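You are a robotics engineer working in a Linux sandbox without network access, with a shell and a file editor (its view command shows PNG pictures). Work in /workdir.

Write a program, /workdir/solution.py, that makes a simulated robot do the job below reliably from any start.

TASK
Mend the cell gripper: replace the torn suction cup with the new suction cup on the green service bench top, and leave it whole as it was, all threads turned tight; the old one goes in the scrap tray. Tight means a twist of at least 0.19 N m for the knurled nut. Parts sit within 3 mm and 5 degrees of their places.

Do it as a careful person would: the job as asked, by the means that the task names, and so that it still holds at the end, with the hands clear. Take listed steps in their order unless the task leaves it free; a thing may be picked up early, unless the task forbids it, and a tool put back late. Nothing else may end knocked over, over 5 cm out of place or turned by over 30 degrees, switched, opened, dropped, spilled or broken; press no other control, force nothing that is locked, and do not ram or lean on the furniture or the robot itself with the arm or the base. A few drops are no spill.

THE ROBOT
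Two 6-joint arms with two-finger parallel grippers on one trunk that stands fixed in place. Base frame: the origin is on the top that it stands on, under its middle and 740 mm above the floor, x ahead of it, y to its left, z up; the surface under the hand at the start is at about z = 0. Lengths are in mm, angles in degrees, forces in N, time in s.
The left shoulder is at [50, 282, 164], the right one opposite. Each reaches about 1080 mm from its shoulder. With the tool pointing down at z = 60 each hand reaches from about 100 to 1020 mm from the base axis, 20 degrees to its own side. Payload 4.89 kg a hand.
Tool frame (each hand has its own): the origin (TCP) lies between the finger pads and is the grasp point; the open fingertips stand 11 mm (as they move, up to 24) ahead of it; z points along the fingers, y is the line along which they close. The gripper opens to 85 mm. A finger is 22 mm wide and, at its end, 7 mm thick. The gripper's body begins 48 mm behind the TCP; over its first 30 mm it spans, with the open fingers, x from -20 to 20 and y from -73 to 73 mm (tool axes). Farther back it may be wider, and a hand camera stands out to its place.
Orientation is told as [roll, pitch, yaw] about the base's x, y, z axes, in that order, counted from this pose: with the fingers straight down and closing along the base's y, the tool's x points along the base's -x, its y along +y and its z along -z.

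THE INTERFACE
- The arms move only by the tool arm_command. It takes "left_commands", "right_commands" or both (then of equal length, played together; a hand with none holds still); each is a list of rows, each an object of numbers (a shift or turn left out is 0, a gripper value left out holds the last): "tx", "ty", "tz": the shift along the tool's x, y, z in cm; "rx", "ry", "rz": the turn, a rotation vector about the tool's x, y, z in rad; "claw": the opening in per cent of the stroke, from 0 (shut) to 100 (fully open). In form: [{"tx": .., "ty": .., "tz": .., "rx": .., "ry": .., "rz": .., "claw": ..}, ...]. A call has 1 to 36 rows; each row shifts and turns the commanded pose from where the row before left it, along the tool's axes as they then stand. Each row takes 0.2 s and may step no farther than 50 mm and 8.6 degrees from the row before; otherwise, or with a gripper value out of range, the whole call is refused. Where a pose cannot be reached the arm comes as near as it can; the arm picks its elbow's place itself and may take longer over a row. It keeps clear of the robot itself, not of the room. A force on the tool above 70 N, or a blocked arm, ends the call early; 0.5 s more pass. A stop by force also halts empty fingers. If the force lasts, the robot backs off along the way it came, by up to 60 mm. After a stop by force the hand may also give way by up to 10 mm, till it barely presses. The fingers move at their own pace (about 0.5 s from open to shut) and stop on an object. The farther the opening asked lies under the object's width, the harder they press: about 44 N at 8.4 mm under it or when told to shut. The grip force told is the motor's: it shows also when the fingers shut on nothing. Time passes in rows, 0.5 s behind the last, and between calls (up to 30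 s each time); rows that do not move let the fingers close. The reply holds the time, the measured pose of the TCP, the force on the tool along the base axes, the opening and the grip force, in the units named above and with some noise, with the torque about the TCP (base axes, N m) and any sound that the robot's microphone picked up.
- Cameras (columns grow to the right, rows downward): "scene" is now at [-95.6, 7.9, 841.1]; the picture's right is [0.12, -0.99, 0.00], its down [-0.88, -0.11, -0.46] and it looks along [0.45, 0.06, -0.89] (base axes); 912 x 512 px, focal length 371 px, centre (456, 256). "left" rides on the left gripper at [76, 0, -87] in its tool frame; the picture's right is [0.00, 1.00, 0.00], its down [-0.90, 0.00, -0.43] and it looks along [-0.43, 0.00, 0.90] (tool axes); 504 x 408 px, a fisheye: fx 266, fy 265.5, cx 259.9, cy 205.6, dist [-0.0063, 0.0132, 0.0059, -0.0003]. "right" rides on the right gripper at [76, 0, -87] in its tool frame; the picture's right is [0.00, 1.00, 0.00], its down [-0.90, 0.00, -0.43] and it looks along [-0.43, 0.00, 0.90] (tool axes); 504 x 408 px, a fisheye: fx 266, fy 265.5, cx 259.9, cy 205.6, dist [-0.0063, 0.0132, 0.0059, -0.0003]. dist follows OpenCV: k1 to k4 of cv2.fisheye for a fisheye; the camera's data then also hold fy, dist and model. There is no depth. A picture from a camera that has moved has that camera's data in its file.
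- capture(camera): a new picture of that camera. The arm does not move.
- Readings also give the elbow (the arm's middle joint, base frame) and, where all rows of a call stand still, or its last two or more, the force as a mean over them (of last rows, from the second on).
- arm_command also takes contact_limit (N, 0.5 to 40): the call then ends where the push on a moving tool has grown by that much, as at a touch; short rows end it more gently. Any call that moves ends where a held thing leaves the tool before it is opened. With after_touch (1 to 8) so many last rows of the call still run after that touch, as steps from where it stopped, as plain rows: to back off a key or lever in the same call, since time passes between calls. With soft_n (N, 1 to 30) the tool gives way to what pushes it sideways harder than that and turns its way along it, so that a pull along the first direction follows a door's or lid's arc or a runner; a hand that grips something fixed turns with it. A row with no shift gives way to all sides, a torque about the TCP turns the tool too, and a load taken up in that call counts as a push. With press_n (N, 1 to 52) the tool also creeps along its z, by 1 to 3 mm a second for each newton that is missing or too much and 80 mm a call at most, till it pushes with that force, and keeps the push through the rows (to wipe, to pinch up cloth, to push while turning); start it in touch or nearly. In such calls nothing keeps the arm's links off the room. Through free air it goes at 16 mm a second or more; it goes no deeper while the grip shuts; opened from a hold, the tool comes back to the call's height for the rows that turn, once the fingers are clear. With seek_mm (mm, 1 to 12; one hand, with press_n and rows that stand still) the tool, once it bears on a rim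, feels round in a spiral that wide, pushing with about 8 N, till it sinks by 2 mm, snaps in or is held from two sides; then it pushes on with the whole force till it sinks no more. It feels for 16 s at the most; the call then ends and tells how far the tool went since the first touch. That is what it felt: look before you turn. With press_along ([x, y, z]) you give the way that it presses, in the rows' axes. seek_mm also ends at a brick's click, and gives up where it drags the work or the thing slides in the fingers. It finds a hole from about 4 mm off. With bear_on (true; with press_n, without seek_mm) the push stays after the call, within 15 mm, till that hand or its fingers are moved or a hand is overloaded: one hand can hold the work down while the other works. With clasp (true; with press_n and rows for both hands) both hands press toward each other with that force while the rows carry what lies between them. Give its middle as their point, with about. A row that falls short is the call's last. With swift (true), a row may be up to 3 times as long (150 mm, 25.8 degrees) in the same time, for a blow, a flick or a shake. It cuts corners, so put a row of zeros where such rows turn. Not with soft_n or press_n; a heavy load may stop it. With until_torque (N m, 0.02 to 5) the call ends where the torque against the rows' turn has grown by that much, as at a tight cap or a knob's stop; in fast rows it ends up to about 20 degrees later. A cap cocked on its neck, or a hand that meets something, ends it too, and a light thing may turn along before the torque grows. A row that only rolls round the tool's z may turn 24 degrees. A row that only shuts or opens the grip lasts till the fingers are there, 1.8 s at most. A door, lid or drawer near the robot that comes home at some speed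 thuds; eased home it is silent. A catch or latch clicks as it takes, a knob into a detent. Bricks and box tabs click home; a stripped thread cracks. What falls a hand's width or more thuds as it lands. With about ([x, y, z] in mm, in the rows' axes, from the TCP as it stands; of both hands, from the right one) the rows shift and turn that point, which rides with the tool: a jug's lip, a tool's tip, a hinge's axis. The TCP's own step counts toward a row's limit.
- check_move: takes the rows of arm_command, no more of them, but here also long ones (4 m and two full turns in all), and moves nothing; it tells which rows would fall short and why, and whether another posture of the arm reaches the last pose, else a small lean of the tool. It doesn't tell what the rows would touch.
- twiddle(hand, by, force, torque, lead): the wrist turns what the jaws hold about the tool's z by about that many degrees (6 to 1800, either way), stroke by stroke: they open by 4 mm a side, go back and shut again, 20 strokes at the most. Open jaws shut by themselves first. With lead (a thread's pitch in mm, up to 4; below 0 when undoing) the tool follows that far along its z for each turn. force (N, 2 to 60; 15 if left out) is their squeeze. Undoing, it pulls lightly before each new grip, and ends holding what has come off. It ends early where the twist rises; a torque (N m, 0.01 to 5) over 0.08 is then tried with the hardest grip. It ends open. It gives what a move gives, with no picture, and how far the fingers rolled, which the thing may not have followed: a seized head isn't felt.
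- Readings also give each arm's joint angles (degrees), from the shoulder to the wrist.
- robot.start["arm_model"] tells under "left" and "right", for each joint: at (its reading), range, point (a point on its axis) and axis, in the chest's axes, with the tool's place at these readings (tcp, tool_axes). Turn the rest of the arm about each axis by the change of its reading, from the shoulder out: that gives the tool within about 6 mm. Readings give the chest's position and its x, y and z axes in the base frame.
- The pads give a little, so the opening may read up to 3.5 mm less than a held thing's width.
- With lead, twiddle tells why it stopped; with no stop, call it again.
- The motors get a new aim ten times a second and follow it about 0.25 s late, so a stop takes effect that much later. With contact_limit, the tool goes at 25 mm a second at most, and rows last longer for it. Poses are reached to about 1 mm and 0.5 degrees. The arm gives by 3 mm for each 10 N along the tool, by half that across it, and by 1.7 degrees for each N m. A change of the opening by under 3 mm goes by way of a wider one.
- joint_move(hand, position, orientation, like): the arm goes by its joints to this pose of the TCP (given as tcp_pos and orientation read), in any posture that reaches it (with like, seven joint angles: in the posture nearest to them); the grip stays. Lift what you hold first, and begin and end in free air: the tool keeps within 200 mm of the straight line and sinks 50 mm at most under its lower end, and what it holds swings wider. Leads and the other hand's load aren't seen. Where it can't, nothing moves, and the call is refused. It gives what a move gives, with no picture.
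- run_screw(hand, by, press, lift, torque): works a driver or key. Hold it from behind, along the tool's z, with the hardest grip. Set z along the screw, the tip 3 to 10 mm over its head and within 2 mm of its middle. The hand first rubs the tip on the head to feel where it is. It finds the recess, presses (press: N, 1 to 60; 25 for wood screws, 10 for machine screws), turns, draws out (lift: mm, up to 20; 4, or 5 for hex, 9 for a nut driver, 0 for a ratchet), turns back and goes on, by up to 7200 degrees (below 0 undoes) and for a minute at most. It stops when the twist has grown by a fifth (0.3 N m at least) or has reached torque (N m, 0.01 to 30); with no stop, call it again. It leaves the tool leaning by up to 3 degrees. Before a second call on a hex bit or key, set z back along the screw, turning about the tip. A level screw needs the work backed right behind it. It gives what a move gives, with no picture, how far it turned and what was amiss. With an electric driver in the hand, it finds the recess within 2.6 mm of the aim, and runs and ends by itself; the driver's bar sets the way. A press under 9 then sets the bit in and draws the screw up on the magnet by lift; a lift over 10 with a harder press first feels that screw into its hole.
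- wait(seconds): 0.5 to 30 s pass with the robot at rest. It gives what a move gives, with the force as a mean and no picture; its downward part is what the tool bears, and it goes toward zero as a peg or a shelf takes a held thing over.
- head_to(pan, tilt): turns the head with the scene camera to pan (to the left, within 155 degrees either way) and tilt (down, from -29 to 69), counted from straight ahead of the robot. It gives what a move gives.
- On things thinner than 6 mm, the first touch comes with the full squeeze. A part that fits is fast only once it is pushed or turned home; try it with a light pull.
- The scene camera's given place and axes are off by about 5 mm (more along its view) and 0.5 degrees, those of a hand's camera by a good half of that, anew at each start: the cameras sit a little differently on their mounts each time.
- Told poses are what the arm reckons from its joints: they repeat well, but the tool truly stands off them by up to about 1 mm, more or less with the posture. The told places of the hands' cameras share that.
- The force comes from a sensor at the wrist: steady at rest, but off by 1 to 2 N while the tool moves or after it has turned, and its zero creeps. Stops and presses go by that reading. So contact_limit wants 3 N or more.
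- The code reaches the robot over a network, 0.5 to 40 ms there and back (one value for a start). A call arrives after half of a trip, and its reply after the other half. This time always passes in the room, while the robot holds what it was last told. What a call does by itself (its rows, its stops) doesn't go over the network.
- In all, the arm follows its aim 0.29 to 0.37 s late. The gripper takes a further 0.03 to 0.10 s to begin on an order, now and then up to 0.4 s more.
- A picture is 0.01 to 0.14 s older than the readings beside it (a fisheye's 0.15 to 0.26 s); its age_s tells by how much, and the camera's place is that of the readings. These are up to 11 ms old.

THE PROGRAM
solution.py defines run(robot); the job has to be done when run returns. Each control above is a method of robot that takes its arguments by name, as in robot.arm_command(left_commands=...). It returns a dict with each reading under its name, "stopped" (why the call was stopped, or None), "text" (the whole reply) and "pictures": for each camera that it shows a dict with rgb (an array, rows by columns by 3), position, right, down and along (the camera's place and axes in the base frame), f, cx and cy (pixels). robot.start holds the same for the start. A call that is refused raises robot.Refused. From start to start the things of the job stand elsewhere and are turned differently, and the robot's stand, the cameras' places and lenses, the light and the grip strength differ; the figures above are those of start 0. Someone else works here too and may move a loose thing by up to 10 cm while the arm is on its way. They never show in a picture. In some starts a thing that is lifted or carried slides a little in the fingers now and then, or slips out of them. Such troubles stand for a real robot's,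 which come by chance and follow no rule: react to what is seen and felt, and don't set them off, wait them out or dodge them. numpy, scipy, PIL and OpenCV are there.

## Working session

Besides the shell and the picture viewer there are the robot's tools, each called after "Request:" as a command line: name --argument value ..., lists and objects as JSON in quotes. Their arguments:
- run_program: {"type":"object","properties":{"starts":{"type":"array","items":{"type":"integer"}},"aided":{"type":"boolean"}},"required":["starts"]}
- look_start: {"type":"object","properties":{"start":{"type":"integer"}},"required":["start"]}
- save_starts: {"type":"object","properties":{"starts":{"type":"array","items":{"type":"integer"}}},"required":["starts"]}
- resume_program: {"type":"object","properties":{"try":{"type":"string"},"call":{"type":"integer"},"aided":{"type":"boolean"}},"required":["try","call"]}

Start 0 reads:
time: 0.0
left_tcp_pos: [544.0, 249.7, 355.8]
left_orientation: [0.0, 0.0, 0.0]
left_force: [0.0, 0.0, 0.0]
left_ft_torque: [0.0, 0.0, 0.0]
left_finger_gap: 85.3
left_gripper_force: 0.1
left_joint angles: [4.2, 0.4, 0.0, 88.3, 88.8, 90.0, 4.2]
left_elbow: [63.1, 412.8, 589.1]
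right_tcp_pos: [513.1, -227.1, 369.8]
right_orientation: [0.0, -0.1, 0.0]
right_force: [0.0, 0.0, 0.0]
right_ft_torque: [0.0, 0.0, 0.0]
right_finger_gap: 85.3
right_gripper_force: 0.1
right_joint angles: [7.3, -2.4, 0.0, 89.1, 86.7, 90.0, 7.3]
right_elbow: [40.8, -415.1, 589.0]
chest position: [0.3, 0.1, 163.8]
chest axes: [[1.0, 0.0, 0.0], [0.0, 1.0, 0.0], [0.0, 0.0, 1.0]]
head pan, tilt: [7.0, 62.9]
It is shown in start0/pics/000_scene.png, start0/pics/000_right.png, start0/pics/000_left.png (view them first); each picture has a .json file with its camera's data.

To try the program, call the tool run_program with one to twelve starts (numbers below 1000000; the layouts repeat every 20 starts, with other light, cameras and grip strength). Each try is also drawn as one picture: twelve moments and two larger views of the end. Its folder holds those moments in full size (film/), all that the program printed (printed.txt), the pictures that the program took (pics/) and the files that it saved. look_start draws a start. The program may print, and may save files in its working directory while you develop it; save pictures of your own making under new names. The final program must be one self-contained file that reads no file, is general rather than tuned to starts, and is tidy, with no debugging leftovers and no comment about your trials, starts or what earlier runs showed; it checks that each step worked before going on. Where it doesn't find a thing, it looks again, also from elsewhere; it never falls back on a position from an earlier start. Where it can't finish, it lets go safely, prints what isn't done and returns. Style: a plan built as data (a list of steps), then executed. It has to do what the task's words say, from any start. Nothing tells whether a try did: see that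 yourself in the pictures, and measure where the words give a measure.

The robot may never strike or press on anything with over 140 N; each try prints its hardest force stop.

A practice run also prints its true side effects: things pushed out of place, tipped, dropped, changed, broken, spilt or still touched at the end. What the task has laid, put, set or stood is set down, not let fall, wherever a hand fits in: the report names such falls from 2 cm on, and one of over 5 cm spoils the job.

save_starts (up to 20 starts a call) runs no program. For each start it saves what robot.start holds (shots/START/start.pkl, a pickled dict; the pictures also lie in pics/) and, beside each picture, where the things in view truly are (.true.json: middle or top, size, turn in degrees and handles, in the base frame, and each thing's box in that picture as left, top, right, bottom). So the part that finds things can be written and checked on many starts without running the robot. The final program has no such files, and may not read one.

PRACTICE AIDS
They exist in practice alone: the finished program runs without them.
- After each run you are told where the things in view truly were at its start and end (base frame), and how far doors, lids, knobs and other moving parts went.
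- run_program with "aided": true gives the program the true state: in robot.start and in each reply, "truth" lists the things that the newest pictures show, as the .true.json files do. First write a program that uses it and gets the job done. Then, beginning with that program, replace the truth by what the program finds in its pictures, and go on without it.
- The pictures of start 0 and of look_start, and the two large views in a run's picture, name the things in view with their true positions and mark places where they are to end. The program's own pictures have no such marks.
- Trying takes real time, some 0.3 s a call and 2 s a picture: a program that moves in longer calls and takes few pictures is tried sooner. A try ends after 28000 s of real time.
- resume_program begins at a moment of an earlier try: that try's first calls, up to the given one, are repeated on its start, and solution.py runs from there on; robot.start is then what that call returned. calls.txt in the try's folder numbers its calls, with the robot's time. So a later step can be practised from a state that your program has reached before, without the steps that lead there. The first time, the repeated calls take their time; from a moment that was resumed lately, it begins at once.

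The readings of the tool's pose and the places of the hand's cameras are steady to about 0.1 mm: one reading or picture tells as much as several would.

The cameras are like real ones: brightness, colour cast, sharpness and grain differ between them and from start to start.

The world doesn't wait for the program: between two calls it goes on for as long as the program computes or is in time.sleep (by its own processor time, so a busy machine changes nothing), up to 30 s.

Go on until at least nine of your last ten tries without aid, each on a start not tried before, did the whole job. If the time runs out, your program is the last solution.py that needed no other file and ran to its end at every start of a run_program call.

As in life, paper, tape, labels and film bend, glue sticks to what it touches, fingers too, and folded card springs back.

```bash
cd /workdir; ls -laR . | head -50; cat start0/pics/*.json
```

```text
.:
total 16
drwxr-xr-x  4 agent agent 4096 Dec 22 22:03 .
drwxr-xr-x 22 root  root  4096 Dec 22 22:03 ..
drwxr-xr-x  2 agent agent 4096 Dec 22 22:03 pics
drwxr-xr-x  3 agent agent 4096 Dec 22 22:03 start0

./pics:
total 8
drwxr-xr-x 2 agent agent 4096 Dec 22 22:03 .
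drwxr-xr-x 4 agent agent 4096 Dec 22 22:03 ..

./start0:
total 12
drwxr-xr-x 3 agent agent 4096 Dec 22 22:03 .
drwxr-xr-x 4 agent agent 4096 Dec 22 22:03 ..
drwxr-xr-x 2 agent agent 4096 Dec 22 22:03 pics

./start0/pics:
total 1108
drwxr-xr-x 2 agent agent   4096 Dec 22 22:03 .
drwxr-xr-x 3 agent agent   4096 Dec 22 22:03 ..
-rw-r--r-- 1 agent agent    270 Jan  1  1970 000_left.json
-rw-r--r-- 1 agent agent 232983 Jan  1  1970 000_left.png
-rw-r--r-- 1 agent agent    272 Jan  1  1970 000_right.json
-rw-r--r-- 1 agent agent 310735 Jan  1  1970 000_right.png
-rw-r--r-- 1 agent agent    193 Jan  1  1970 000_scene.json
-rw-r--r-- 1 agent agent 569212 Jan  1  1970 000_scene.png
{"position": [468.4, 249.5, 442.7], "right": [-0.0005, 1.0, -0.0013], "down": [0.9024, 0.001, 0.4309], "along": [0.4309, -0.0009, -0.9024], "f": 266.0, "cx": 259.9, "cy": 205.6, "fy": 265.5, "dist": [-0.0063, 0.0132, 0.0059, -0.0003], "model": "fisheye", "age_s": 0.188}{"position": [437.7, -227.1, 457.0], "right": [-0.0009, 1.0, -0.0008], "down": [0.9022, 0.0012, 0.4314], "along": [0.4314, -0.0003, -0.9022], "f": 266.0, "cx": 259.9, "cy": 205.6, "fy": 265.5, "dist": [-0.0063, 0.0132, 0.0059, -0.0003], "model": "fisheye", "age_s": 0.164}{"position": [-95.6, 7.9, 841.1], "right": [0.1215, -0.9926, 0.0], "down": [-0.8838, -0.1082, -0.4552], "along": [0.4519, 0.0553, -0.8904], "f": 371.2, "cx": 456.0, "cy": 256.0, "age_s": 0.076}
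```

View /workdir/start0/pics/000_scene.png

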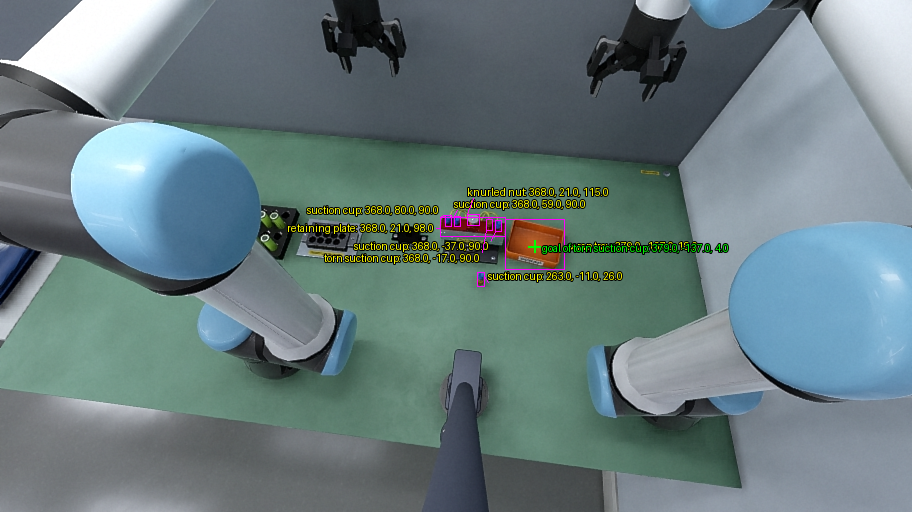

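View /workdir/start0/pics/000_right.png

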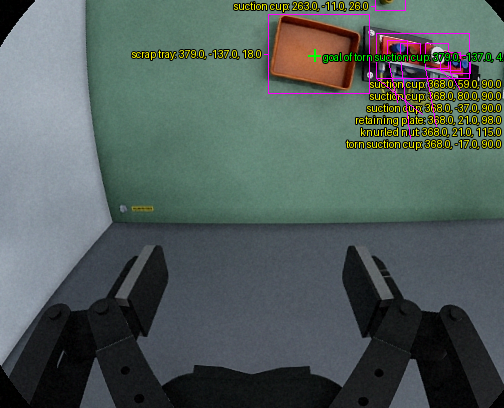

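View /workdir/start0/pics/000_left.png

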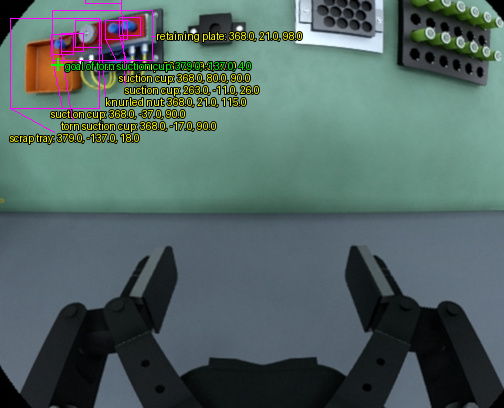

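Request:
save_starts --starts '[0,1,2,3,4,5,6,7,8,9,10,11,12,13,14,15,16,17,18,19]'

```text
shots/0: start.pkl, pics/000_scene.true.json, pics/000_right.true.json, pics/000_left.true.json
shots/1: start.pkl, pics/000_scene.true.json, pics/000_right.true.json, pics/000_left.true.json
shots/2: start.pkl, pics/000_scene.true.json, pics/000_right.true.json, pics/000_left.true.json
shots/3: start.pkl, pics/000_scene.true.json, pics/000_right.true.json, pics/000_left.true.json
shots/4: start.pkl, pics/000_scene.true.json, pics/000_right.true.json, pics/000_left.true.json
shots/5: start.pkl, pics/000_scene.true.json, pics/000_right.true.json, pics/000_left.true.json
shots/6: start.pkl, pics/000_scene.true.json, pics/000_right.true.json, pics/000_left.true.json
shots/7: start.pkl, pics/000_scene.true.json, pics/000_right.true.json, pics/000_left.true.json
shots/8: start.pkl, pics/000_scene.true.json, pics/000_right.true.json, pics/000_left.true.json
shots/9: start.pkl, pics/000_scene.true.json, pics/000_right.true.json, pics/000_left.true.json
shots/10: start.pkl, pics/000_scene.true.json, pics/000_right.true.json, pics/000_left.true.json
shots/11: start.pkl, pics/000_scene.true.json, pics/000_right.true.json, pics/000_left.true.json
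shots/12: start.pkl, pics/000_scene.true.json, pics/000_right.true.json, pics/000_left.true.json
shots/13: start.pkl, pics/000_scene.true.json, pics/000_right.true.json, pics/000_left.true.json
shots/14: start.pkl, pics/000_scene.true.json, pics/000_right.true.json, pics/000_left.true.json
shots/15: start.pkl, pics/000_scene.true.json, pics/000_right.true.json, pics/000_left.true.json
shots/16: start.pkl, pics/000_scene.true.json, pics/000_right.true.json, pics/000_left.true.json
shots/17: start.pkl, pics/000_scene.true.json, pics/000_right.true.json, pics/000_left.true.json
shots/18: start.pkl, pics/000_scene.true.json, pics/000_right.true.json, pics/000_left.true.json
shots/19: start.pkl, pics/000_scene.true.json, pics/000_right.true.json, pics/000_left.true.json
```

```bash
cd /workdir; cat shots/0/pics/000_scene.true.json; echo; ls shots/0/pics; python3 -c "
import pickle
d=pickle.load(open('shots/0/start.pkl','rb'))
for k,v in d.items():
    if k=='pictures':
        for c,p in v.items(): print(c,{a:(b if a!='rgb' else b.shape) for a,b in p.items()})
    else: print(k,repr(v))
"; nproc; free -g; python3 -c "import cv2,scipy,numpy,sys;print(cv2.__version__,scipy.__version__,numpy.__version__,sys.version)"; pip list 2>/dev/null
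```

```text
{"time_s": 0.0, "things": [{"name": "suction cup", "centre": [368.0, 59.0, 90.0], "size": [18.0, 18.0, 52.0], "yaw": -90.0, "tilt": 0, "foot_top_z": [64.0, 116.0], "box": [454, 216, 460, 226]}, {"name": "suction cup", "centre": [368.0, 80.0, 90.0], "size": [18.0, 18.0, 52.0], "yaw": -90.0, "tilt": 0, "foot_top_z": [64.0, 116.0], "box": [445, 215, 451, 226]}, {"name": "suction cup", "centre": [263.0, -11.0, 26.0], "size": [18.0, 18.0, 52.0], "yaw": -177.0, "tilt": 0, "foot_top_z": [0.0, 52.0], "box": [477, 272, 484, 286]}, {"name": "suction cup", "centre": [368.0, -37.0, 90.0], "size": [18.0, 18.0, 52.0], "yaw": -90.0, "tilt": 0, "foot_top_z": [64.0, 116.0], "box": [495, 220, 501, 231]}, {"name": "retaining plate", "centre": [368.0, 21.0, 98.0], "size": [150.0, 32.0, 20.0], "yaw": -90.0, "tilt": 0, "foot_top_z": [88.0, 108.0], "box": [440, 217, 505, 236]}, {"name": "knurled nut", "centre": [368.0, 21.0, 115.0], "size": [26.0, 26.0, 15.0], "yaw": -90.0, "tilt": 0, "foot_top_z": [108.0, 123.0], "box": [467, 214, 479, 225]}, {"name": "torn suction cup", "centre": [368.0, -17.0, 90.0], "size": [18.0, 18.0, 52.0], "yaw": -90.0, "tilt": 0, "foot_top_z": [64.0, 116.0], "box": [486, 219, 492, 230]}, {"name": "grip scrap", "top": [379.0, -137.0, 4.0], "size": [124.0, 94.0], "yaw": -99.0}, {"name": "scrap tray", "centre": [379.0, -137.0, 18.0], "size": [130.0, 100.0, 35.0], "yaw": -99.0, "tilt": 0, "foot_top_z": [0.0, 35.0], "box": [505, 219, 564, 269]}]}
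000_left.json
000_left.png
000_left.true.json
000_right.json
000_right.png
000_right.true.json
000_scene.json
000_scene.png
000_scene.true.json
stopped None
text 'time: 0.0\nleft_tcp_pos: [544.0, 249.7, 355.8]\nleft_orientation: [0.0, 0.0, 0.0]\nleft_force: [0.0, 0.0, 0.0]\nleft_ft_torque: [0.0, 0.0, 0.0]\nleft_finger_gap: 85.3\nleft_gripper_force: 0.1\nleft_joint angles: [4.2, 0.4, 0.0, 88.3, 88.8, 90.0, 4.2]\nleft_elbow: [63.1, 412.8, 589.1]\nright_tcp_pos: [513.1, -227.1, 369.8]\nright_orientation: [0.0, -0.1, 0.0]\nright_force: [0.0, 0.0, 0.0]\nright_ft_torque: [0.0, 0.0, 0.0]\nright_finger_gap: 85.3\nright_gripper_force: 0.1\nright_joint angles: [7.3, -2.4, 0.0, 89.1, 86.7, 90.0, 7.3]\nright_elbow: [40.8, -415.1, 589.0]\nchest position: [0.3, 0.1, 163.8]\nchest axes: [[1.0, 0.0, 0.0], [0.0, 1.0, 0.0], [0.0, 0.0, 1.0]]\nhead pan, tilt: [7.0, 62.9]'
time 0.0
left_tcp_pos [544.0, 249.7, 355.8]
left_orientation [0.0, 0.0, 0.0]
left_force [0.0, 0.0, 0.0]
left_ft_torque [0.0, 0.0, 0.0]
left_finger_gap 85.3
left_gripper_force 0.1
left_joint angles [4.2, 0.4, 0.0, 88.3, 88.8, 90.0, 4.2]
left_elbow [63.1, 412.8, 589.1]
right_tcp_pos [513.1, -227.1, 369.8]
right_orientation [0.0, -0.1, 0.0]
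right_force [0.0, 0.0, 0.0]
right_ft_torque [0.0, 0.0, 0.0]
right_finger_gap 85.3
right_gripper_force 0.1
right_joint angles [7.3, -2.4, 0.0, 89.1, 86.7, 90.0, 7.3]
right_elbow [40.8, -415.1, 589.0]
chest position [0.3, 0.1, 163.8]
chest axes [[1.0, 0.0, 0.0], [0.0, 1.0, 0.0], [0.0, 0.0, 1.0]]
head pan, tilt [7.0, 62.9]
scene {'position': array([-95.6,   7.9, 841.1]), 'right': array([ 0.1215, -0.9926,  0.    ]), 'down': array([-0.8838, -0.1082, -0.4552]), 'along': array([ 0.4519,  0.0553, -0.8904]), 'f': 371.2, 'cx': 456.0, 'cy': 256.0, 'age_s': 0.076, 'rgb': (512, 912, 3)}
right {'position': array([ 437.7, -227.1,  457. ]), 'right': array([-9.e-04,  1.e+00, -8.e-04]), 'down': array([0.9022, 0.0012, 0.4314]), 'along': array([ 4.314e-01, -3.000e-04, -9.022e-01]), 'f': 266.0, 'cx': 259.9, 'cy': 205.6, 'fy': 265.5, 'dist': array([-0.0063,  0.0132,  0.0059, -0.0003]), 'model': 'fisheye', 'age_s': 0.164, 'rgb': (408, 504, 3)}
left {'position': array([468.4, 249.5, 442.7]), 'right': array([-5.0e-04,  1.0e+00, -1.3e-03]), 'down': array([0.9024, 0.001 , 0.4309]), 'along': array([ 4.309e-01, -9.000e-04, -9.024e-01]), 'f': 266.0, 'cx': 259.9, 'cy': 205.6, 'fy': 265.5, 'dist': array([-0.0063,  0.0132,  0.0059, -0.0003]), 'model': 'fisheye', 'age_s': 0.188, 'rgb': (408, 504, 3)}
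arm_model {'left': {'at': [4.23, 0.44, 0.0, 88.28, 88.76, 89.97, 4.24], 'range': [[-170.0, 170.0], [-95.0, 112.0], [0.0, 0.0], [2.0, 164.0], [-66.0, 273.0], [-170.0, 170.0], [-175.0, 175.0]], 'point': [[60.0, 420.0, 0.0], [49.8, 282.4, 0.0], [49.8, 282.4, 0.0], [62.7, 412.8, 425.0], [453.6, 383.9, 433.8], [444.2, 257.2, 433.8], [544.0, 249.8, 333.9]], 'axis': [[0.0, 0.0, -1.0], [0.0738, 0.9973, 0.0], [0.0, 0.0, 0.0], [0.0738, 0.9973, 0.0], [-0.0738, -0.9973, 0.0], [0.9973, -0.0738, 0.0007], [-0.0007, 0.0005, 1.0]], 'slides': [False, False, False, False, False, False, False], 'tcp': [544.1, 249.7, 191.8], 'tool_axes': [[-1.0, -0.0001, -0.0007], [-0.0001, 1.0, -0.0005], [0.0007, -0.0005, -1.0]]}, 'right': {'at': [7.27, -2.4, 0.0, 89.06, 86.73, 89.98, 7.26], 'range': [[-170.0, 170.0], [-95.0, 112.0], [0.0, 0.0], [2.0, 164.0], [-66.0, 273.0], [-170.0, 170.0], [-175.0, 175.0]], 'point': [[60.0, -420.0, 0.0], [42.5, -283.1, 0.0], [42.5, -283.1, 0.0], [41.4, -415.3, 424.7], [429.6, -365.8, 447.5], [413.5, -239.8, 447.5], [512.9, -227.1, 347.7]], 'axis': [[0.0, 0.0, 1.0], [-0.1266, 0.992, 0.0], [0.0, 0.0, 0.0], [-0.1266, 0.992, 0.0], [0.1266, -0.992, 0.0], [-0.992, -0.1266, -0.0012], [0.0012, 0.0004, -1.0]], 'slides': [False, False, False, False, False, False, False], 'tcp': [513.0, -227.0, 205.6], 'tool_axes': [[-1.0, -0.0003, -0.0012], [-0.0003, 1.0, 0.0004], [0.0012, 0.0004, -1.0]]}}
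2
               total        used        free      shared  buff/cache   available
Mem:               3           0           3           0           0           3
Swap:              0           0           0
4.12.0 1.16.1 2.3.5 3.13.15 (main, Aug  5 2026, 12:25:43) [GCC 15.3.0]
```

```bash
cd /workdir; python3 -c "
import json,pickle
for s in range(20):
    t=json.load(open(f'shots/{s}/pics/000_scene.true.json'))
    d=pickle.load(open(f'shots/{s}/start.pkl','rb'))
    print(s, d['left_tcp_pos'], d['right_tcp_pos'], d.get('head pan, tilt'))
    items = t if isinstance(t,list) else t.get('things',t)
    for o in items:
        print('   ',{k:v for k,v in o.items() if k not in ('box',)})
" | head -150
```

```text
0 [544.0, 249.7, 355.8] [513.1, -227.1, 369.8] [7.0, 62.9]
    {'name': 'suction cup', 'centre': [368.0, 59.0, 90.0], 'size': [18.0, 18.0, 52.0], 'yaw': -90.0, 'tilt': 0, 'foot_top_z': [64.0, 116.0]}
    {'name': 'suction cup', 'centre': [368.0, 80.0, 90.0], 'size': [18.0, 18.0, 52.0], 'yaw': -90.0, 'tilt': 0, 'foot_top_z': [64.0, 116.0]}
    {'name': 'suction cup', 'centre': [263.0, -11.0, 26.0], 'size': [18.0, 18.0, 52.0], 'yaw': -177.0, 'tilt': 0, 'foot_top_z': [0.0, 52.0]}
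    {'name': 'suction cup', 'centre': [368.0, -37.0, 90.0], 'size': [18.0, 18.0, 52.0], 'yaw': -90.0, 'tilt': 0, 'foot_top_z': [64.0, 116.0]}
    {'name': 'retaining plate', 'centre': [368.0, 21.0, 98.0], 'size': [150.0, 32.0, 20.0], 'yaw': -90.0, 'tilt': 0, 'foot_top_z': [88.0, 108.0]}
    {'name': 'knurled nut', 'centre': [368.0, 21.0, 115.0], 'size': [26.0, 26.0, 15.0], 'yaw': -90.0, 'tilt': 0, 'foot_top_z': [108.0, 123.0]}
    {'name': 'torn suction cup', 'centre': [368.0, -17.0, 90.0], 'size': [18.0, 18.0, 52.0], 'yaw': -90.0, 'tilt': 0, 'foot_top_z': [64.0, 116.0]}
    {'name': 'grip scrap', 'top': [379.0, -137.0, 4.0], 'size': [124.0, 94.0], 'yaw': -99.0}
    {'name': 'scrap tray', 'centre': [379.0, -137.0, 18.0], 'size': [130.0, 100.0, 35.0], 'yaw': -99.0, 'tilt': 0, 'foot_top_z': [0.0, 35.0]}
1 [462.1, 109.7, 380.8] [494.8, -266.1, 411.6] [0.8, 61.4]
    {'name': 'suction cup', 'centre': [318.0, 9.0, 90.0], 'size': [18.0, 18.0, 52.0], 'yaw': -90.0, 'tilt': 0, 'foot_top_z': [64.0, 116.0]}
    {'name': 'suction cup', 'centre': [318.0, 30.0, 90.0], 'size': [18.0, 18.0, 52.0], 'yaw': -90.0, 'tilt': 0, 'foot_top_z': [64.0, 116.0]}
    {'name': 'suction cup', 'centre': [419.0, 74.0, 26.0], 'size': [18.0, 18.0, 52.0], 'yaw': 137.0, 'tilt': 0, 'foot_top_z': [0.0, 52.0]}
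    {'name': 'suction cup', 'centre': [318.0, -87.0, 90.0], 'size': [18.0, 18.0, 52.0], 'yaw': -90.0, 'tilt': 0, 'foot_top_z': [64.0, 116.0]}
    {'name': 'retaining plate', 'centre': [318.0, -29.0, 98.0], 'size': [150.0, 32.0, 20.0], 'yaw': -90.0, 'tilt': 0, 'foot_top_z': [88.0, 108.0]}
    {'name': 'knurled nut', 'centre': [318.0, -29.0, 115.0], 'size': [26.0, 26.0, 15.0], 'yaw': -90.0, 'tilt': 0, 'foot_top_z': [108.0, 123.0]}
    {'name': 'torn suction cup', 'centre': [318.0, -67.0, 90.0], 'size': [18.0, 18.0, 52.0], 'yaw': -90.0, 'tilt': 0, 'foot_top_z': [64.0, 116.0]}
    {'name': 'grip scrap', 'top': [358.0, -178.0, 4.0], 'size': [124.0, 94.0], 'yaw': 106.0}
    {'name': 'scrap tray', 'centre': [358.0, -178.0, 18.0], 'size': [130.0, 100.0, 35.0], 'yaw': 106.0, 'tilt': 0, 'foot_top_z': [0.0, 35.0]}
2 [538.7, 155.7, 335.0] [540.5, -286.2, 351.4] [-5.7, 59.9]
    {'name': 'suction cup', 'centre': [268.0, 9.0, 90.0], 'size': [18.0, 18.0, 52.0], 'yaw': -90.0, 'tilt': 0, 'foot_top_z': [64.0, 116.0]}
    {'name': 'suction cup', 'centre': [268.0, 30.0, 90.0], 'size': [18.0, 18.0, 52.0], 'yaw': -90.0, 'tilt': 0, 'foot_top_z': [64.0, 116.0]}
    {'name': 'suction cup', 'centre': [306.0, 134.0, 26.0], 'size': [18.0, 18.0, 52.0], 'yaw': 30.0, 'tilt': 0, 'foot_top_z': [0.0, 52.0]}
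    {'name': 'suction cup', 'centre': [268.0, -87.0, 90.0], 'size': [18.0, 18.0, 52.0], 'yaw': -90.0, 'tilt': 0, 'foot_top_z': [64.0, 116.0]}
    {'name': 'retaining plate', 'centre': [268.0, -29.0, 98.0], 'size': [150.0, 32.0, 20.0], 'yaw': -90.0, 'tilt': 0, 'foot_top_z': [88.0, 108.0]}
    {'name': 'knurled nut', 'centre': [268.0, -29.0, 115.0], 'size': [26.0, 26.0, 15.0], 'yaw': -90.0, 'tilt': 0, 'foot_top_z': [108.0, 123.0]}
    {'name': 'torn suction cup', 'centre': [268.0, -67.0, 90.0], 'size': [18.0, 18.0, 52.0], 'yaw': -90.0, 'tilt': 0, 'foot_top_z': [64.0, 116.0]}
    {'name': 'grip scrap', 'top': [267.0, -185.0, 4.0], 'size': [124.0, 94.0], 'yaw': 17.0}
    {'name': 'scrap tray', 'centre': [267.0, -185.0, 18.0], 'size': [130.0, 100.0, 35.0], 'yaw': 17.0, 'tilt': 0, 'foot_top_z': [0.0, 35.0]}
3 [520.9, 208.0, 393.0] [527.0, -191.6, 358.7] [-31.5, 67.2]
    {'name': 'suction cup', 'centre': [318.0, 59.0, 90.0], 'size': [18.0, 18.0, 52.0], 'yaw': -90.0, 'tilt': 0, 'foot_top_z': [64.0, 116.0]}
    {'name': 'suction cup', 'centre': [318.0, 80.0, 90.0], 'size': [18.0, 18.0, 52.0], 'yaw': -90.0, 'tilt': 0, 'foot_top_z': [64.0, 116.0]}
    {'name': 'suction cup', 'centre': [448.0, 38.0, 26.0], 'size': [18.0, 18.0, 52.0], 'yaw': 108.0, 'tilt': 0, 'foot_top_z': [0.0, 52.0]}
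    {'name': 'suction cup', 'centre': [318.0, -37.0, 90.0], 'size': [18.0, 18.0, 52.0], 'yaw': -90.0, 'tilt': 0, 'foot_top_z': [64.0, 116.0]}
    {'name': 'retaining plate', 'centre': [318.0, 21.0, 98.0], 'size': [150.0, 32.0, 20.0], 'yaw': -90.0, 'tilt': 0, 'foot_top_z': [88.0, 108.0]}
    {'name': 'knurled nut', 'centre': [318.0, 21.0, 115.0], 'size': [26.0, 26.0, 15.0], 'yaw': -90.0, 'tilt': 0, 'foot_top_z': [108.0, 123.0]}
    {'name': 'torn suction cup', 'centre': [318.0, -17.0, 90.0], 'size': [18.0, 18.0, 52.0], 'yaw': -90.0, 'tilt': 0, 'foot_top_z': [64.0, 116.0]}
    {'name': 'grip scrap', 'top': [318.0, -169.0, 4.0], 'size': [124.0, 94.0], 'yaw': -90.0}
    {'name': 'scrap tray', 'centre': [318.0, -169.0, 18.0], 'size': [130.0, 100.0, 35.0], 'yaw': -90.0, 'tilt': 0, 'foot_top_z': [0.0, 35.0]}
4 [566.3, 260.2, 398.1] [587.1, -215.3, 354.5] [-15.9, 55.7]
    {'name': 'suction cup', 'centre': [368.0, 59.0, 90.0], 'size': [18.0, 18.0, 52.0], 'yaw': -90.0, 'tilt': 0, 'foot_top_z': [64.0, 116.0]}
    {'name': 'suction cup', 'centre': [368.0, 80.0, 90.0], 'size': [18.0, 18.0, 52.0], 'yaw': -90.0, 'tilt': 0, 'foot_top_z': [64.0, 116.0]}
    {'name': 'suction cup', 'centre': [282.0, 74.0, 26.0], 'size': [18.0, 18.0, 52.0], 'yaw': 27.0, 'tilt': 0, 'foot_top_z': [0.0, 52.0]}
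    {'name': 'suction cup', 'centre': [368.0, -37.0, 90.0], 'size': [18.0, 18.0, 52.0], 'yaw': -90.0, 'tilt': 0, 'foot_top_z': [64.0, 116.0]}
    {'name': 'retaining plate', 'centre': [368.0, 21.0, 98.0], 'size': [150.0, 32.0, 20.0], 'yaw': -90.0, 'tilt': 0, 'foot_top_z': [88.0, 108.0]}
    {'name': 'knurled nut', 'centre': [368.0, 21.0, 115.0], 'size': [26.0, 26.0, 15.0], 'yaw': -90.0, 'tilt': 0, 'foot_top_z': [108.0, 123.0]}
    {'name': 'torn suction cup', 'centre': [368.0, -17.0, 90.0], 'size': [18.0, 18.0, 52.0], 'yaw': -90.0, 'tilt': 0, 'foot_top_z': [64.0, 116.0]}
    {'name': 'grip scrap', 'top': [326.0, -102.0, 4.0], 'size': [124.0, 94.0], 'yaw': 180.0}
    {'name': 'scrap tray', 'centre': [326.0, -102.0, 18.0], 'size': [130.0, 100.0, 35.0], 'yaw': 180.0, 'tilt': 0, 'foot_top_z': [0.0, 35.0]}
5 [512.0, 231.0, 369.8] [606.6, -271.4, 337.6] [7.6, 63.8]
    {'name': 'suction cup', 'centre': [368.0, 59.0, 90.0], 'size': [18.0, 18.0, 52.0], 'yaw': -90.0, 'tilt': 0, 'foot_top_z': [64.0, 116.0]}
    {'name': 'suction cup', 'centre': [368.0, 80.0, 90.0], 'size': [18.0, 18.0, 52.0], 'yaw': -90.0, 'tilt': 0, 'foot_top_z': [64.0, 116.0]}
    {'name': 'suction cup', 'centre': [218.0, 79.0, 26.0], 'size': [18.0, 18.0, 52.0], 'yaw': -66.0, 'tilt': 0, 'foot_top_z': [0.0, 52.0]}
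    {'name': 'suction cup', 'centre': [368.0, -37.0, 90.0], 'size': [18.0, 18.0, 52.0], 'yaw': -90.0, 'tilt': 0, 'foot_top_z': [64.0, 116.0]}
    {'name': 'retaining plate', 'centre': [368.0, 21.0, 98.0], 'size': [150.0, 32.0, 20.0], 'yaw': -90.0, 'tilt': 0, 'foot_top_z': [88.0, 108.0]}
    {'name': 'knurled nut', 'centre': [368.0, 21.0, 115.0], 'size': [26.0, 26.0, 15.0], 'yaw': -90.0, 'tilt': 0, 'foot_top_z': [108.0, 123.0]}
    {'name': 'torn suction cup', 'centre': [368.0, -17.0, 90.0], 'size': [18.0, 18.0, 52.0], 'yaw': -90.0, 'tilt': 0, 'foot_top_z': [64.0, 116.0]}
    {'name': 'grip scrap', 'top': [317.0, -115.0, 4.0], 'size': [124.0, 94.0], 'yaw': 153.0}
6 [535.4, 168.8, 338.1] [529.4, -184.9, 337.9] [7.5, 65.6]
    {'name': 'suction cup', 'centre': [318.0, 59.0, 90.0], 'size': [18.0, 18.0, 52.0], 'yaw': -90.0, 'tilt': 0, 'foot_top_z': [64.0, 116.0]}
    {'name': 'suction cup', 'centre': [318.0, 80.0, 90.0], 'size': [18.0, 18.0, 52.0], 'yaw': -90.0, 'tilt': 0, 'foot_top_z': [64.0, 116.0]}
    {'name': 'suction cup', 'centre': [254.0, 25.0, 26.0], 'size': [18.0, 18.0, 52.0], 'yaw': -126.0, 'tilt': 0, 'foot_top_z': [0.0, 52.0]}
    {'name': 'suction cup', 'centre': [318.0, -37.0, 90.0], 'size': [18.0, 18.0, 52.0], 'yaw': -90.0, 'tilt': 0, 'foot_top_z': [64.0, 116.0]}
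    {'name': 'retaining plate', 'centre': [318.0, 21.0, 98.0], 'size': [150.0, 32.0, 20.0], 'yaw': -90.0, 'tilt': 0, 'foot_top_z': [88.0, 108.0]}
    {'name': 'knurled nut', 'centre': [318.0, 21.0, 115.0], 'size': [26.0, 26.0, 15.0], 'yaw': -90.0, 'tilt': 0, 'foot_top_z': [108.0, 123.0]}
    {'name': 'torn suction cup', 'centre': [318.0, -17.0, 90.0], 'size': [18.0, 18.0, 52.0], 'yaw': -90.0, 'tilt': 0, 'foot_top_z': [64.0, 116.0]}
    {'name': 'grip scrap', 'top': [308.0, -126.0, 4.0], 'size': [124.0, 94.0], 'yaw': -14.0}
    {'name': 'scrap tray', 'centre': [308.0, -126.0, 18.0], 'size': [130.0, 100.0, 35.0], 'yaw': -14.0, 'tilt': 0, 'foot_top_z': [0.0, 35.0]}
7 [498.2, 258.5, 377.7] [506.7, -240.6, 324.0] [-13.9, 68.0]
    {'name': 'suction cup', 'centre': [268.0, 59.0, 90.0], 'size': [18.0, 18.0, 52.0], 'yaw': -90.0, 'tilt': 0, 'foot_top_z': [64.0, 116.0]}
    {'name': 'suction cup', 'centre': [268.0, 80.0, 90.0], 'size': [18.0, 18.0, 52.0], 'yaw': -90.0, 'tilt': 0, 'foot_top_z': [64.0, 116.0]}
    {'name': 'suction cup', 'centre': [184.0, 142.0, 26.0], 'size': [18.0, 18.0, 52.0], 'yaw': -42.0, 'tilt': 0, 'foot_top_z': [0.0, 52.0]}
    {'name': 'suction cup', 'centre': [268.0, -37.0, 90.0], 'size': [18.0, 18.0, 52.0], 'yaw': -90.0, 'tilt': 0, 'foot_top_z': [64.0, 116.0]}
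    {'name': 'retaining plate', 'centre': [268.0, 21.0, 98.0], 'size': [150.0, 32.0, 20.0], 'yaw': -90.0, 'tilt': 0, 'foot_top_z': [88.0, 108.0]}
    {'name': 'knurled nut', 'centre': [268.0, 21.0, 115.0], 'size': [26.0, 26.0, 15.0], 'yaw': -90.0, 'tilt': 0, 'foot_top_z': [108.0, 123.0]}
    {'name': 'torn suction cup', 'centre': [268.0, -17.0, 90.0], 'size': [18.0, 18.0, 52.0], 'yaw': -90.0, 'tilt': 0, 'foot_top_z': [64.0, 116.0]}
    {'name': 'grip scrap', 'top': [268.0, -169.0, 4.0], 'size': [124.0, 94.0], 'yaw': -90.0}
    {'name': 'scrap tray', 'centre': [268.0, -169.0, 18.0], 'size': [130.0, 100.0, 35.0], 'yaw': -90.0, 'tilt': 0, 'foot_top_z': [0.0, 35.0]}
8 [541.8, 146.0, 373.5] [522.8, -305.4, 337.9] [-29.1, 68.8]
    {'name': 'suction cup', 'centre': [418.0, 59.0, 90.0], 'size': [18.0, 18.0, 52.0], 'yaw': -90.0, 'tilt': 0, 'foot_top_z': [64.0, 116.0]}
    {'name': 'suction cup', 'centre': [418.0, 80.0, 90.0], 'size': [18.0, 18.0, 52.0], 'yaw': -90.0, 'tilt': 0, 'foot_top_z': [64.0, 116.0]}
    {'name': 'suction cup', 'centre': [341.0, 24.0, 26.0], 'size': [18.0, 18.0, 52.0], 'yaw': -46.0, 'tilt': 0, 'foot_top_z': [0.0, 52.0]}
    {'name': 'suction cup', 'centre': [418.0, -37.0, 90.0], 'size': [18.0, 18.0, 52.0], 'yaw': -90.0, 'tilt': 0, 'foot_top_z': [64.0, 116.0]}
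    {'name': 'retaining plate', 'centre': [418.0, 21.0, 98.0], 'size': [150.0, 32.0, 20.0], 'yaw': -90.0, 'tilt': 0, 'foot_top_z': [88.0, 108.0]}
    {'name': 'knurled nut', 'centre': [418.0, 21.0, 115.0], 'size': [26.0, 26.0, 15.0], 'yaw': -90.0, 'tilt': 0, 'foot_top_z': [108.0, 123.0]}
    {'name': 'torn suction cup', 'centre': [418.0, -17.0, 90.0], 'size': [18.0, 18.0, 52.0], 'yaw': -90.0, 'tilt': 0, 'foot_top_z': [64.0, 116.0]}
    {'name': 'grip scrap', 'top': [418.0, -169.0, 4.0], 'size': [124.0, 94.0], 'yaw': -90.0}
    {'name': 'scrap tray', 'centre': [418.0, -169.0, 18.0], 'size': [130.0, 100.0, 35.0], 'yaw': -90.0, 'tilt': 0, 'foot_top_z': [0.0, 35.0]}
9 [517.5, 217.9, 399.6] [587.6, -295.9, 349.0] [-22.7, 55.3]
    {'name': 'suction cup', 'centre': [418.0, 59.0, 90.0], 'size': [18.0, 18.0, 52.0], 'yaw': -90.0, 'tilt': 0, 'foot_top_z': [64.0, 116.0]}
    {'name': 'suction cup', 'centre': [418.0, 80.0, 90.0], 'size': [18.0, 18.0, 52.0], 'yaw': -90.0, 'tilt': 0, 'foot_top_z': [64.0, 116.0]}
    {'name': 'suction cup', 'centre': [510.0, 65.0, 26.0], 'size': [18.0, 18.0, 52.0], 'yaw': 90.0, 'tilt': 0, 'foot_top_z': [0.0, 52.0]}
    {'name': 'suction cup', 'centre': [418.0, -37.0, 90.0], 'size': [18.0, 18.0, 52.0], 'yaw': -90.0, 'tilt': 0, 'foot_top_z': [64.0, 116.0]}
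    {'name': 'retaining plate', 'centre': [418.0, 21.0, 98.0], 'size': [150.0, 32.0, 20.0], 'yaw': -90.0, 'tilt': 0, 'foot_top_z': [88.0, 108.0]}
    {'name': 'knurled nut', 'centre': [418.0, 21.0, 115.0], 'size': [26.0, 26.0, 15.0], 'yaw': -90.0, 'tilt': 0, 'foot_top_z': [108.0, 123.0]}
    {'name': 'torn suction cup', 'centre': [418.0, -17.0, 90.0], 'size': [18.0, 18.0, 52.0], 'yaw': -90.0, 'tilt': 0, 'foot_top_z': [64.0, 116.0]}
    {'name': 'grip scrap', 'top': [459.0, -123.0, 4.0], 'size': [124.0, 94.0], 'yaw': 96.0}
    {'name': 'scrap tray', 'centre': [459.0, -123.0, 18.0], 'size': [130.0, 100.0, 35.0], 'yaw': 96.0, 'tilt': 0, 'foot_top_z': [0.0, 35.0]}
10 [611.0, 348.4, 365.1] [542.9, -255.9, 408.9] [13.4, 52.4]
    {'name': 'suction cup', 'centre': [418.0, 59.0, 90.0], 'size': [18.0, 18.0, 52.0], 'yaw': -90.0, 'tilt': 0, 'foot_top_z': [64.0, 116.0]}
    {'name': 'suction cup', 'centre': [418.0, 80.0, 90.0], 'size': [18.0, 18.0, 52.0], 'yaw': -90.0, 'tilt': 0, 'foot_top_z': [64.0, 116.0]}
    {'name': 'suction cup', 'centre': [278.0, 103.0, 26.0], 'size': [18.0, 18.0, 52.0], 'yaw': -21.0, 'tilt': 0, 'foot_top_z': [0.0, 52.0]}
    {'name': 'suction cup', 'centre': [418.0, -37.0, 90.0], 'size': [18.0, 18.0, 52.0], 'yaw': -90.0, 'tilt': 0, 'foot_top_z': [64.0, 116.0]}
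    {'name': 'retaining plate', 'centre': [418.0, 21.0, 98.0], 'size': [150.0, 32.0, 20.0], 'yaw': -90.0, 'tilt': 0, 'foot_top_z': [88.0, 108.0]}
    {'name': 'knurled nut', 'centre': [418.0, 21.0, 115.0], 'size': [26.0, 26.0, 15.0], 'yaw': -90.0, 'tilt': 0, 'foot_top_z': [108.0, 123.0]}
    {'name': 'torn suction cup', 'centre': [418.0, -17.0, 90.0], 'size': [18.0, 18.0, 52.0], 'yaw': -90.0, 'tilt': 0, 'foot_top_z': [64.0, 116.0]}
    {'name': 'grip scrap', 'top': [458.0, -101.0, 4.0], 'size': [124.0, 94.0], 'yaw': -179.0}
    {'name': 'battery cell', 'centre': [404.0, 511.0, 37.0], 'size': [18.0, 18.0, 65.0], 'yaw': 107.0, 'tilt': 0, 'foot_top_z': [4.0, 69.0]}
    {'name': 'battery cell', 'centre': [404.0, 543.0, 37.0], 'size': [18.0, 18.0, 65.0], 'yaw': 40.0, 'tilt': 0, 'foot_top_z': [4.0, 69.0]}
    {'name': 'scrap tray', 'centre': [458.0, -101.0, 18.0], 'size': [130.0, 100.0, 35.0], 'yaw': -179.0, 'tilt': 0, 'foot_top_z': [0.0, 35.0]}
    {'name': 'battery cell', 'centre': [404.0, 575.0, 37.0], 'size': [18.0, 18.0, 65.0], 'yaw': -27.0, 'tilt': 0, 'foot_top_z': [4.0, 69.0]}
11 [531.7, 179.4, 306.4] [520.8, -331.2, 380.9] [5.9, 60.2]
    {'name': 'suction cup', 'centre': [418.0, 59.0, 90.0], 'size': [18.0, 18.0, 52.0], 'yaw': -90.0, 'tilt': 0, 'foot_top_z': [64.0, 116.0]}
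    {'name': 'suction cup', 'centre': [418.0, 80.0, 90.0], 'size': [18.0, 18.0, 52.0], 'yaw': -90.0, 'tilt': 0, 'foot_top_z': [64.0, 116.0]}
    {'name': 'suction cup', 'centre': [316.0, -41.0, 26.0], 'size': [18.0, 18.0, 52.0], 'yaw': 140.0, 'tilt': 0, 'foot_top_z': [0.0, 52.0]}
    {'name': 'suction cup', 'centre': [418.0, -37.0, 90.0], 'size': [18.0, 18.0, 52.0], 'yaw': -90.0, 'tilt': 0, 'foot_top_z': [64.0, 116.0]}
    {'name': 'retaining plate', 'centre': [418.0, 21.0, 98.0], 'size': [150.0, 32.0, 20.0], 'yaw': -90.0, 'tilt': 0, 'foot_top_z': [88.0, 108.0]}
    {'name': 'knurled nut', 'centre': [418.0, 21.0, 115.0], 'size': [26.0, 26.0, 15.0], 'yaw': -90.0, 'tilt': 0, 'foot_top_z': [108.0, 123.0]}
    {'name': 'torn suction cup', 'centre': [418.0, -17.0, 90.0], 'size': [18.0, 18.0, 52.0], 'yaw': -90.0, 'tilt': 0, 'foot_top_z': [64.0, 116.0]}
    {'name': 'grip scrap', 'top': [418.0, -169.0, 4.0], 'size': [124.0, 94.0], 'yaw': -90.0}
    {'name': 'scrap tray', 'centre': [418.0, -169.0, 18.0], 'size': [130.0, 100.0, 35.0], 'yaw': -90.0, 'tilt': 0, 'foot_top_z': [0.0, 35.0]}
    {'name': 'battery cell', 'centre': [404.0, 511.0, 37.0], 'size': [18.0, 18.0, 65.0], 'yaw': 107.0, 'tilt': 0, 'foot_top_z': [4.0, 69.0]}
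12 [470.9, 59.7, 385.0] [531.1, -328.8, 342.6] [-9.0, 63.6]
    {'name': 'suction cup', 'centre': [268.0, 9.0, 90.0], 'size': [18.0, 18.0, 52.0], 'yaw': -90.0, 'tilt': 0, 'foot_top_z': [64.0, 116.0]}
    {'name': 'suction cup', 'centre': [268.0, 30.0, 90.0], 'size': [18.0, 18.0, 52.0], 'yaw': -90.0, 'tilt': 0, 'foot_top_z': [64.0, 116.0]}
    {'name': 'suction cup', 'centre': [369.0, 40.0, 26.0], 'size': [18.0, 18.0, 52.0], 'yaw': 92.0, 'tilt': 0, 'foot_top_z': [0.0, 52.0]}
    {'name': 'suction cup', 'centre': [268.0, -87.0, 90.0], 'size': [18.0, 18.0, 52.0], 'yaw': -90.0, 'tilt': 0, 'foot_top_z': [64.0, 116.0]}
    {'name': 'retaining plate', 'centre': [268.0, -29.0, 98.0], 'size': [150.0, 32.0, 20.0], 'yaw': -90.0, 'tilt': 0, 'foot_top_z': [88.0, 108.0]}
    {'name': 'knurled nut', 'centre': [268.0, -29.0, 115.0], 'size': [26.0, 26.0, 15.0], 'yaw': -90.0, 'tilt': 0, 'foot_top_z': [108.0, 123.0]}
    {'name': 'torn suction cup', 'centre': [268.0, -67.0, 90.0], 'size': [18.0, 18.0, 52.0], 'yaw': -90.0, 'tilt': 0, 'foot_top_z': [64.0, 116.0]}
    {'name': 'grip scrap', 'top': [268.0, -219.0, 4.0], 'size': [124.0, 94.0], 'yaw': -90.0}
    {'name': 'scrap tray', 'centre': [268.0, -219.0, 18.0], 'size': [130.0, 100.0, 35.0], 'yaw': -90.0, 'tilt': 0, 'foot_top_z': [0.0, 35.0]}
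13 [526.5, 193.6, 396.6] [472.8, -302.3, 312.3] [-12.6, 58.9]
    {'name': 'suction cup', 'centre': [368.0, 9.0, 90.0], 'size': [18.0, 18.0, 52.0], 'yaw': -90.0, 'tilt': 0, 'foot_top_z': [64.0, 116.0]}
    {'name': 'suction cup', 'centre': [368.0, 30.0, 90.0], 'size': [18.0, 18.0, 52.0], 'yaw': -90.0, 'tilt': 0, 'foot_top_z': [64.0, 116.0]}
    {'name': 'suction cup', 'centre': [344.0, 166.0, 27.0], 'size': [18.0, 18.0, 52.0], 'yaw': 140.0, 'tilt': 6, 'foot_top_z': [0.0, 54.0]}
    {'name': 'suction cup', 'centre': [368.0, -87.0, 90.0], 'size': [18.0, 18.0, 52.0], 'yaw': -90.0, 'tilt': 0, 'foot_top_z': [64.0, 116.0]}
    {'name': 'retaining plate', 'centre': [368.0, -29.0, 98.0], 'size': [150.0, 32.0, 20.0], 'yaw': -90.0, 'tilt': 0, 'foot_top_z': [88.0, 108.0]}
    {'name': 'knurled nut', 'centre': [368.0, -29.0, 115.0], 'size': [26.0, 26.0, 15.0], 'yaw': -90.0, 'tilt': 0, 'foot_top_z': [108.0, 123.0]}
    {'name': 'torn suction cup', 'centre': [368.0, -67.0, 90.0], 'size': [18.0, 18.0, 52.0], 'yaw': -90.0, 'tilt': 0, 'foot_top_z': [64.0, 116.0]}
    {'name': 'grip scrap', 'top': [368.0, -219.0, 4.0], 'size': [124.0, 94.0], 'yaw': -90.0}
    {'name': 'scrap tray', 'centre': [368.0, -219.0, 18.0], 'size': [130.0, 100.0, 35.0], 'yaw': -90.0, 'tilt': 0, 'foot_top_z': [0.0, 35.0]}
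14 [522.8, 202.4, 347.6] [571.3, -378.3, 347.4] [-20.4, 54.5]
    {'name': 'suction cup', 'centre': [318.0, 9.0, 90.0], 'size': [18.0, 18.0, 52.0], 'yaw': -90.0, 'tilt': 0, 'foot_top_z': [64.0, 116.0]}
    {'name': 'suction cup', 'centre': [318.0, 30.0, 90.0], 'size': [18.0, 18.0, 52.0], 'yaw': -90.0, 'tilt': 0, 'foot_top_z': [64.0, 116.0]}
    {'name': 'suction cup', 'centre': [246.0, 88.0, 26.0], 'size': [18.0, 18.0, 52.0], 'yaw': -140.0, 'tilt': 0, 'foot_top_z': [0.0, 52.0]}
    {'name': 'suction cup', 'centre': [318.0, -87.0, 90.0], 'size': [18.0, 18.0, 52.0], 'yaw': -90.0, 'tilt': 0, 'foot_top_z': [64.0, 116.0]}
    {'name': 'retaining plate', 'centre': [318.0, -29.0, 98.0], 'size': [150.0, 32.0, 20.0], 'yaw': -90.0, 'tilt': 0, 'foot_top_z': [88.0, 108.0]}
    {'name': 'knurled nut', 'centre': [318.0, -29.0, 115.0], 'size': [26.0, 26.0, 15.0], 'yaw': -90.0, 'tilt': 0, 'foot_top_z': [108.0, 123.0]}Exception ignored on flushing sys.stdout:
BrokenPipeError: [Errno 32] Broken pipe
```

```bash
cd /workdir; python3 -c "
import json,pickle
for s in range(20):
    t=json.load(open(f'shots/{s}/pics/000_scene.true.json'))['things']
    d=pickle.load(open(f'shots/{s}/start.pkl','rb'))
    g=lambda n:[o for o in t if o['name']==n]
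    nut=g('knurled nut')[0]['centre']
    new=[o for o in g('suction cup') if o['centre'][2]<50]
    torn=g('torn suction cup')
    tr=g('grip scrap')
    print(s, nut, g('retaining plate')[0]['yaw'], 'new',[(o['centre'][0]-nut[0],o['centre'][1]-nut[1],o['tilt']) for o in new],'torn',[o['centre'][1]-nut[1] for o in torn],'tray',[(o['top'][0]-nut[0],o['top'][1]-nut[1],o['yaw']) for o in tr], set(o['name'] for o in t)-{'suction cup','torn suction cup','knurled nut','retaining plate','grip scrap','scrap tray'}, d['pictures']['scene']['f'], d['chest position'])
"
python3 -c "
from PIL import Image
W=Image.new('RGB',(912*2,512*3))
for i,s in enumerate([0,1,2,7,13,16]):
    W.paste(Image.open(f'/workdir/shots/{s}/pics/000_scene.png'),((i%2)*912,(i//2)*512))
W.save('/tmp/m.png')
im=Image.open('/workdir/shots/0/pics/000_scene.png').crop((380,180,600,310)).resize((1320,780),Image.BICUBIC);im.save('/tmp/c.png')
"
```

```text
0 [368.0, 21.0, 115.0] -90.0 new [(-105.0, -32.0, 0)] torn [-38.0] tray [(11.0, -158.0, -99.0)] set() 371.2 [0.3, 0.1, 163.8]
1 [318.0, -29.0, 115.0] -90.0 new [(101.0, 103.0, 0)] torn [-38.0] tray [(40.0, -149.0, 106.0)] set() 389.7 [0.1, 0.1, 164.1]
2 [268.0, -29.0, 115.0] -90.0 new [(38.0, 163.0, 0)] torn [-38.0] tray [(-1.0, -156.0, 17.0)] set() 388.6 [-0.1, -0.0, 164.1]
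3 [318.0, 21.0, 115.0] -90.0 new [(130.0, 17.0, 0)] torn [-38.0] tray [(0.0, -190.0, -90.0)] set() 382.7 [0.1, -0.2, 164.0]
4 [368.0, 21.0, 115.0] -90.0 new [(-86.0, 53.0, 0)] torn [-38.0] tray [(-42.0, -123.0, 180.0)] set() 334.0 [0.0, -0.1, 164.1]
5 [368.0, 21.0, 115.0] -90.0 new [(-150.0, 58.0, 0)] torn [-38.0] tray [(-51.0, -136.0, 153.0)] set() 386.6 [-0.2, 0.1, 163.8]
6 [318.0, 21.0, 115.0] -90.0 new [(-64.0, 4.0, 0)] torn [-38.0] tray [(-10.0, -147.0, -14.0)] set() 306.8 [-0.1, -0.0, 164.0]
7 [268.0, 21.0, 115.0] -90.0 new [(-84.0, 121.0, 0)] torn [-38.0] tray [(0.0, -190.0, -90.0)] set() 379.2 [-0.0, -0.1, 164.0]
8 [418.0, 21.0, 115.0] -90.0 new [(-77.0, 3.0, 0)] torn [-38.0] tray [(0.0, -190.0, -90.0)] set() 318.2 [0.0, 0.0, 163.9]
9 [418.0, 21.0, 115.0] -90.0 new [(92.0, 44.0, 0)] torn [-38.0] tray [(41.0, -144.0, 96.0)] set() 321.4 [0.2, -0.1, 164.1]
10 [418.0, 21.0, 115.0] -90.0 new [(-140.0, 82.0, 0)] torn [-38.0] tray [(40.0, -122.0, -179.0)] {'battery cell'} 361.3 [0.1, 0.1, 164.0]
11 [418.0, 21.0, 115.0] -90.0 new [(-102.0, -62.0, 0)] torn [-38.0] tray [(0.0, -190.0, -90.0)] {'battery cell'} 327.0 [0.1, 0.1, 164.0]
12 [268.0, -29.0, 115.0] -90.0 new [(101.0, 69.0, 0)] torn [-38.0] tray [(0.0, -190.0, -90.0)] set() 351.3 [0.0, -0.1, 163.8]
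13 [368.0, -29.0, 115.0] -90.0 new [(-24.0, 195.0, 6)] torn [-38.0] tray [(0.0, -190.0, -90.0)] set() 383.9 [0.0, 0.0, 164.1]
14 [318.0, -29.0, 115.0] -90.0 new [(-72.0, 117.0, 0)] torn [-38.0] tray [(43.0, -136.0, -165.0)] set() 392.1 [0.1, 0.1, 164.1]
15 [268.0, 21.0, 115.0] -90.0 new [(-103.0, -59.0, 0)] torn [-38.0] tray [(-15.0, -150.0, 4.0)] set() 315.9 [-0.1, -0.1, 164.0]
16 [418.0, -79.0, 115.0] -90.0 new [(61.0, 69.0, 0)] torn [-38.0] tray [(0.0, -190.0, -90.0)] set() 317.5 [-0.1, 0.2, 164.0]
17 [318.0, 21.0, 115.0] -90.0 new [(-84.0, 135.0, 0)] torn [-38.0] tray [(0.0, -190.0, -90.0)] set() 335.2 [0.1, 0.0, 163.9]
18 [368.0, -29.0, 115.0] -90.0 new [(-132.0, 137.0, 0)] torn [-38.0] tray [(0.0, -190.0, -90.0)] set() 405.2 [0.0, 0.1, 163.9]
19 [318.0, 21.0, 115.0] -90.0 new [(-58.0, -63.0, 0)] torn [-38.0] tray [(0.0, -190.0, -90.0)] set() 325.7 [0.1, 0.0, 164.0]
```

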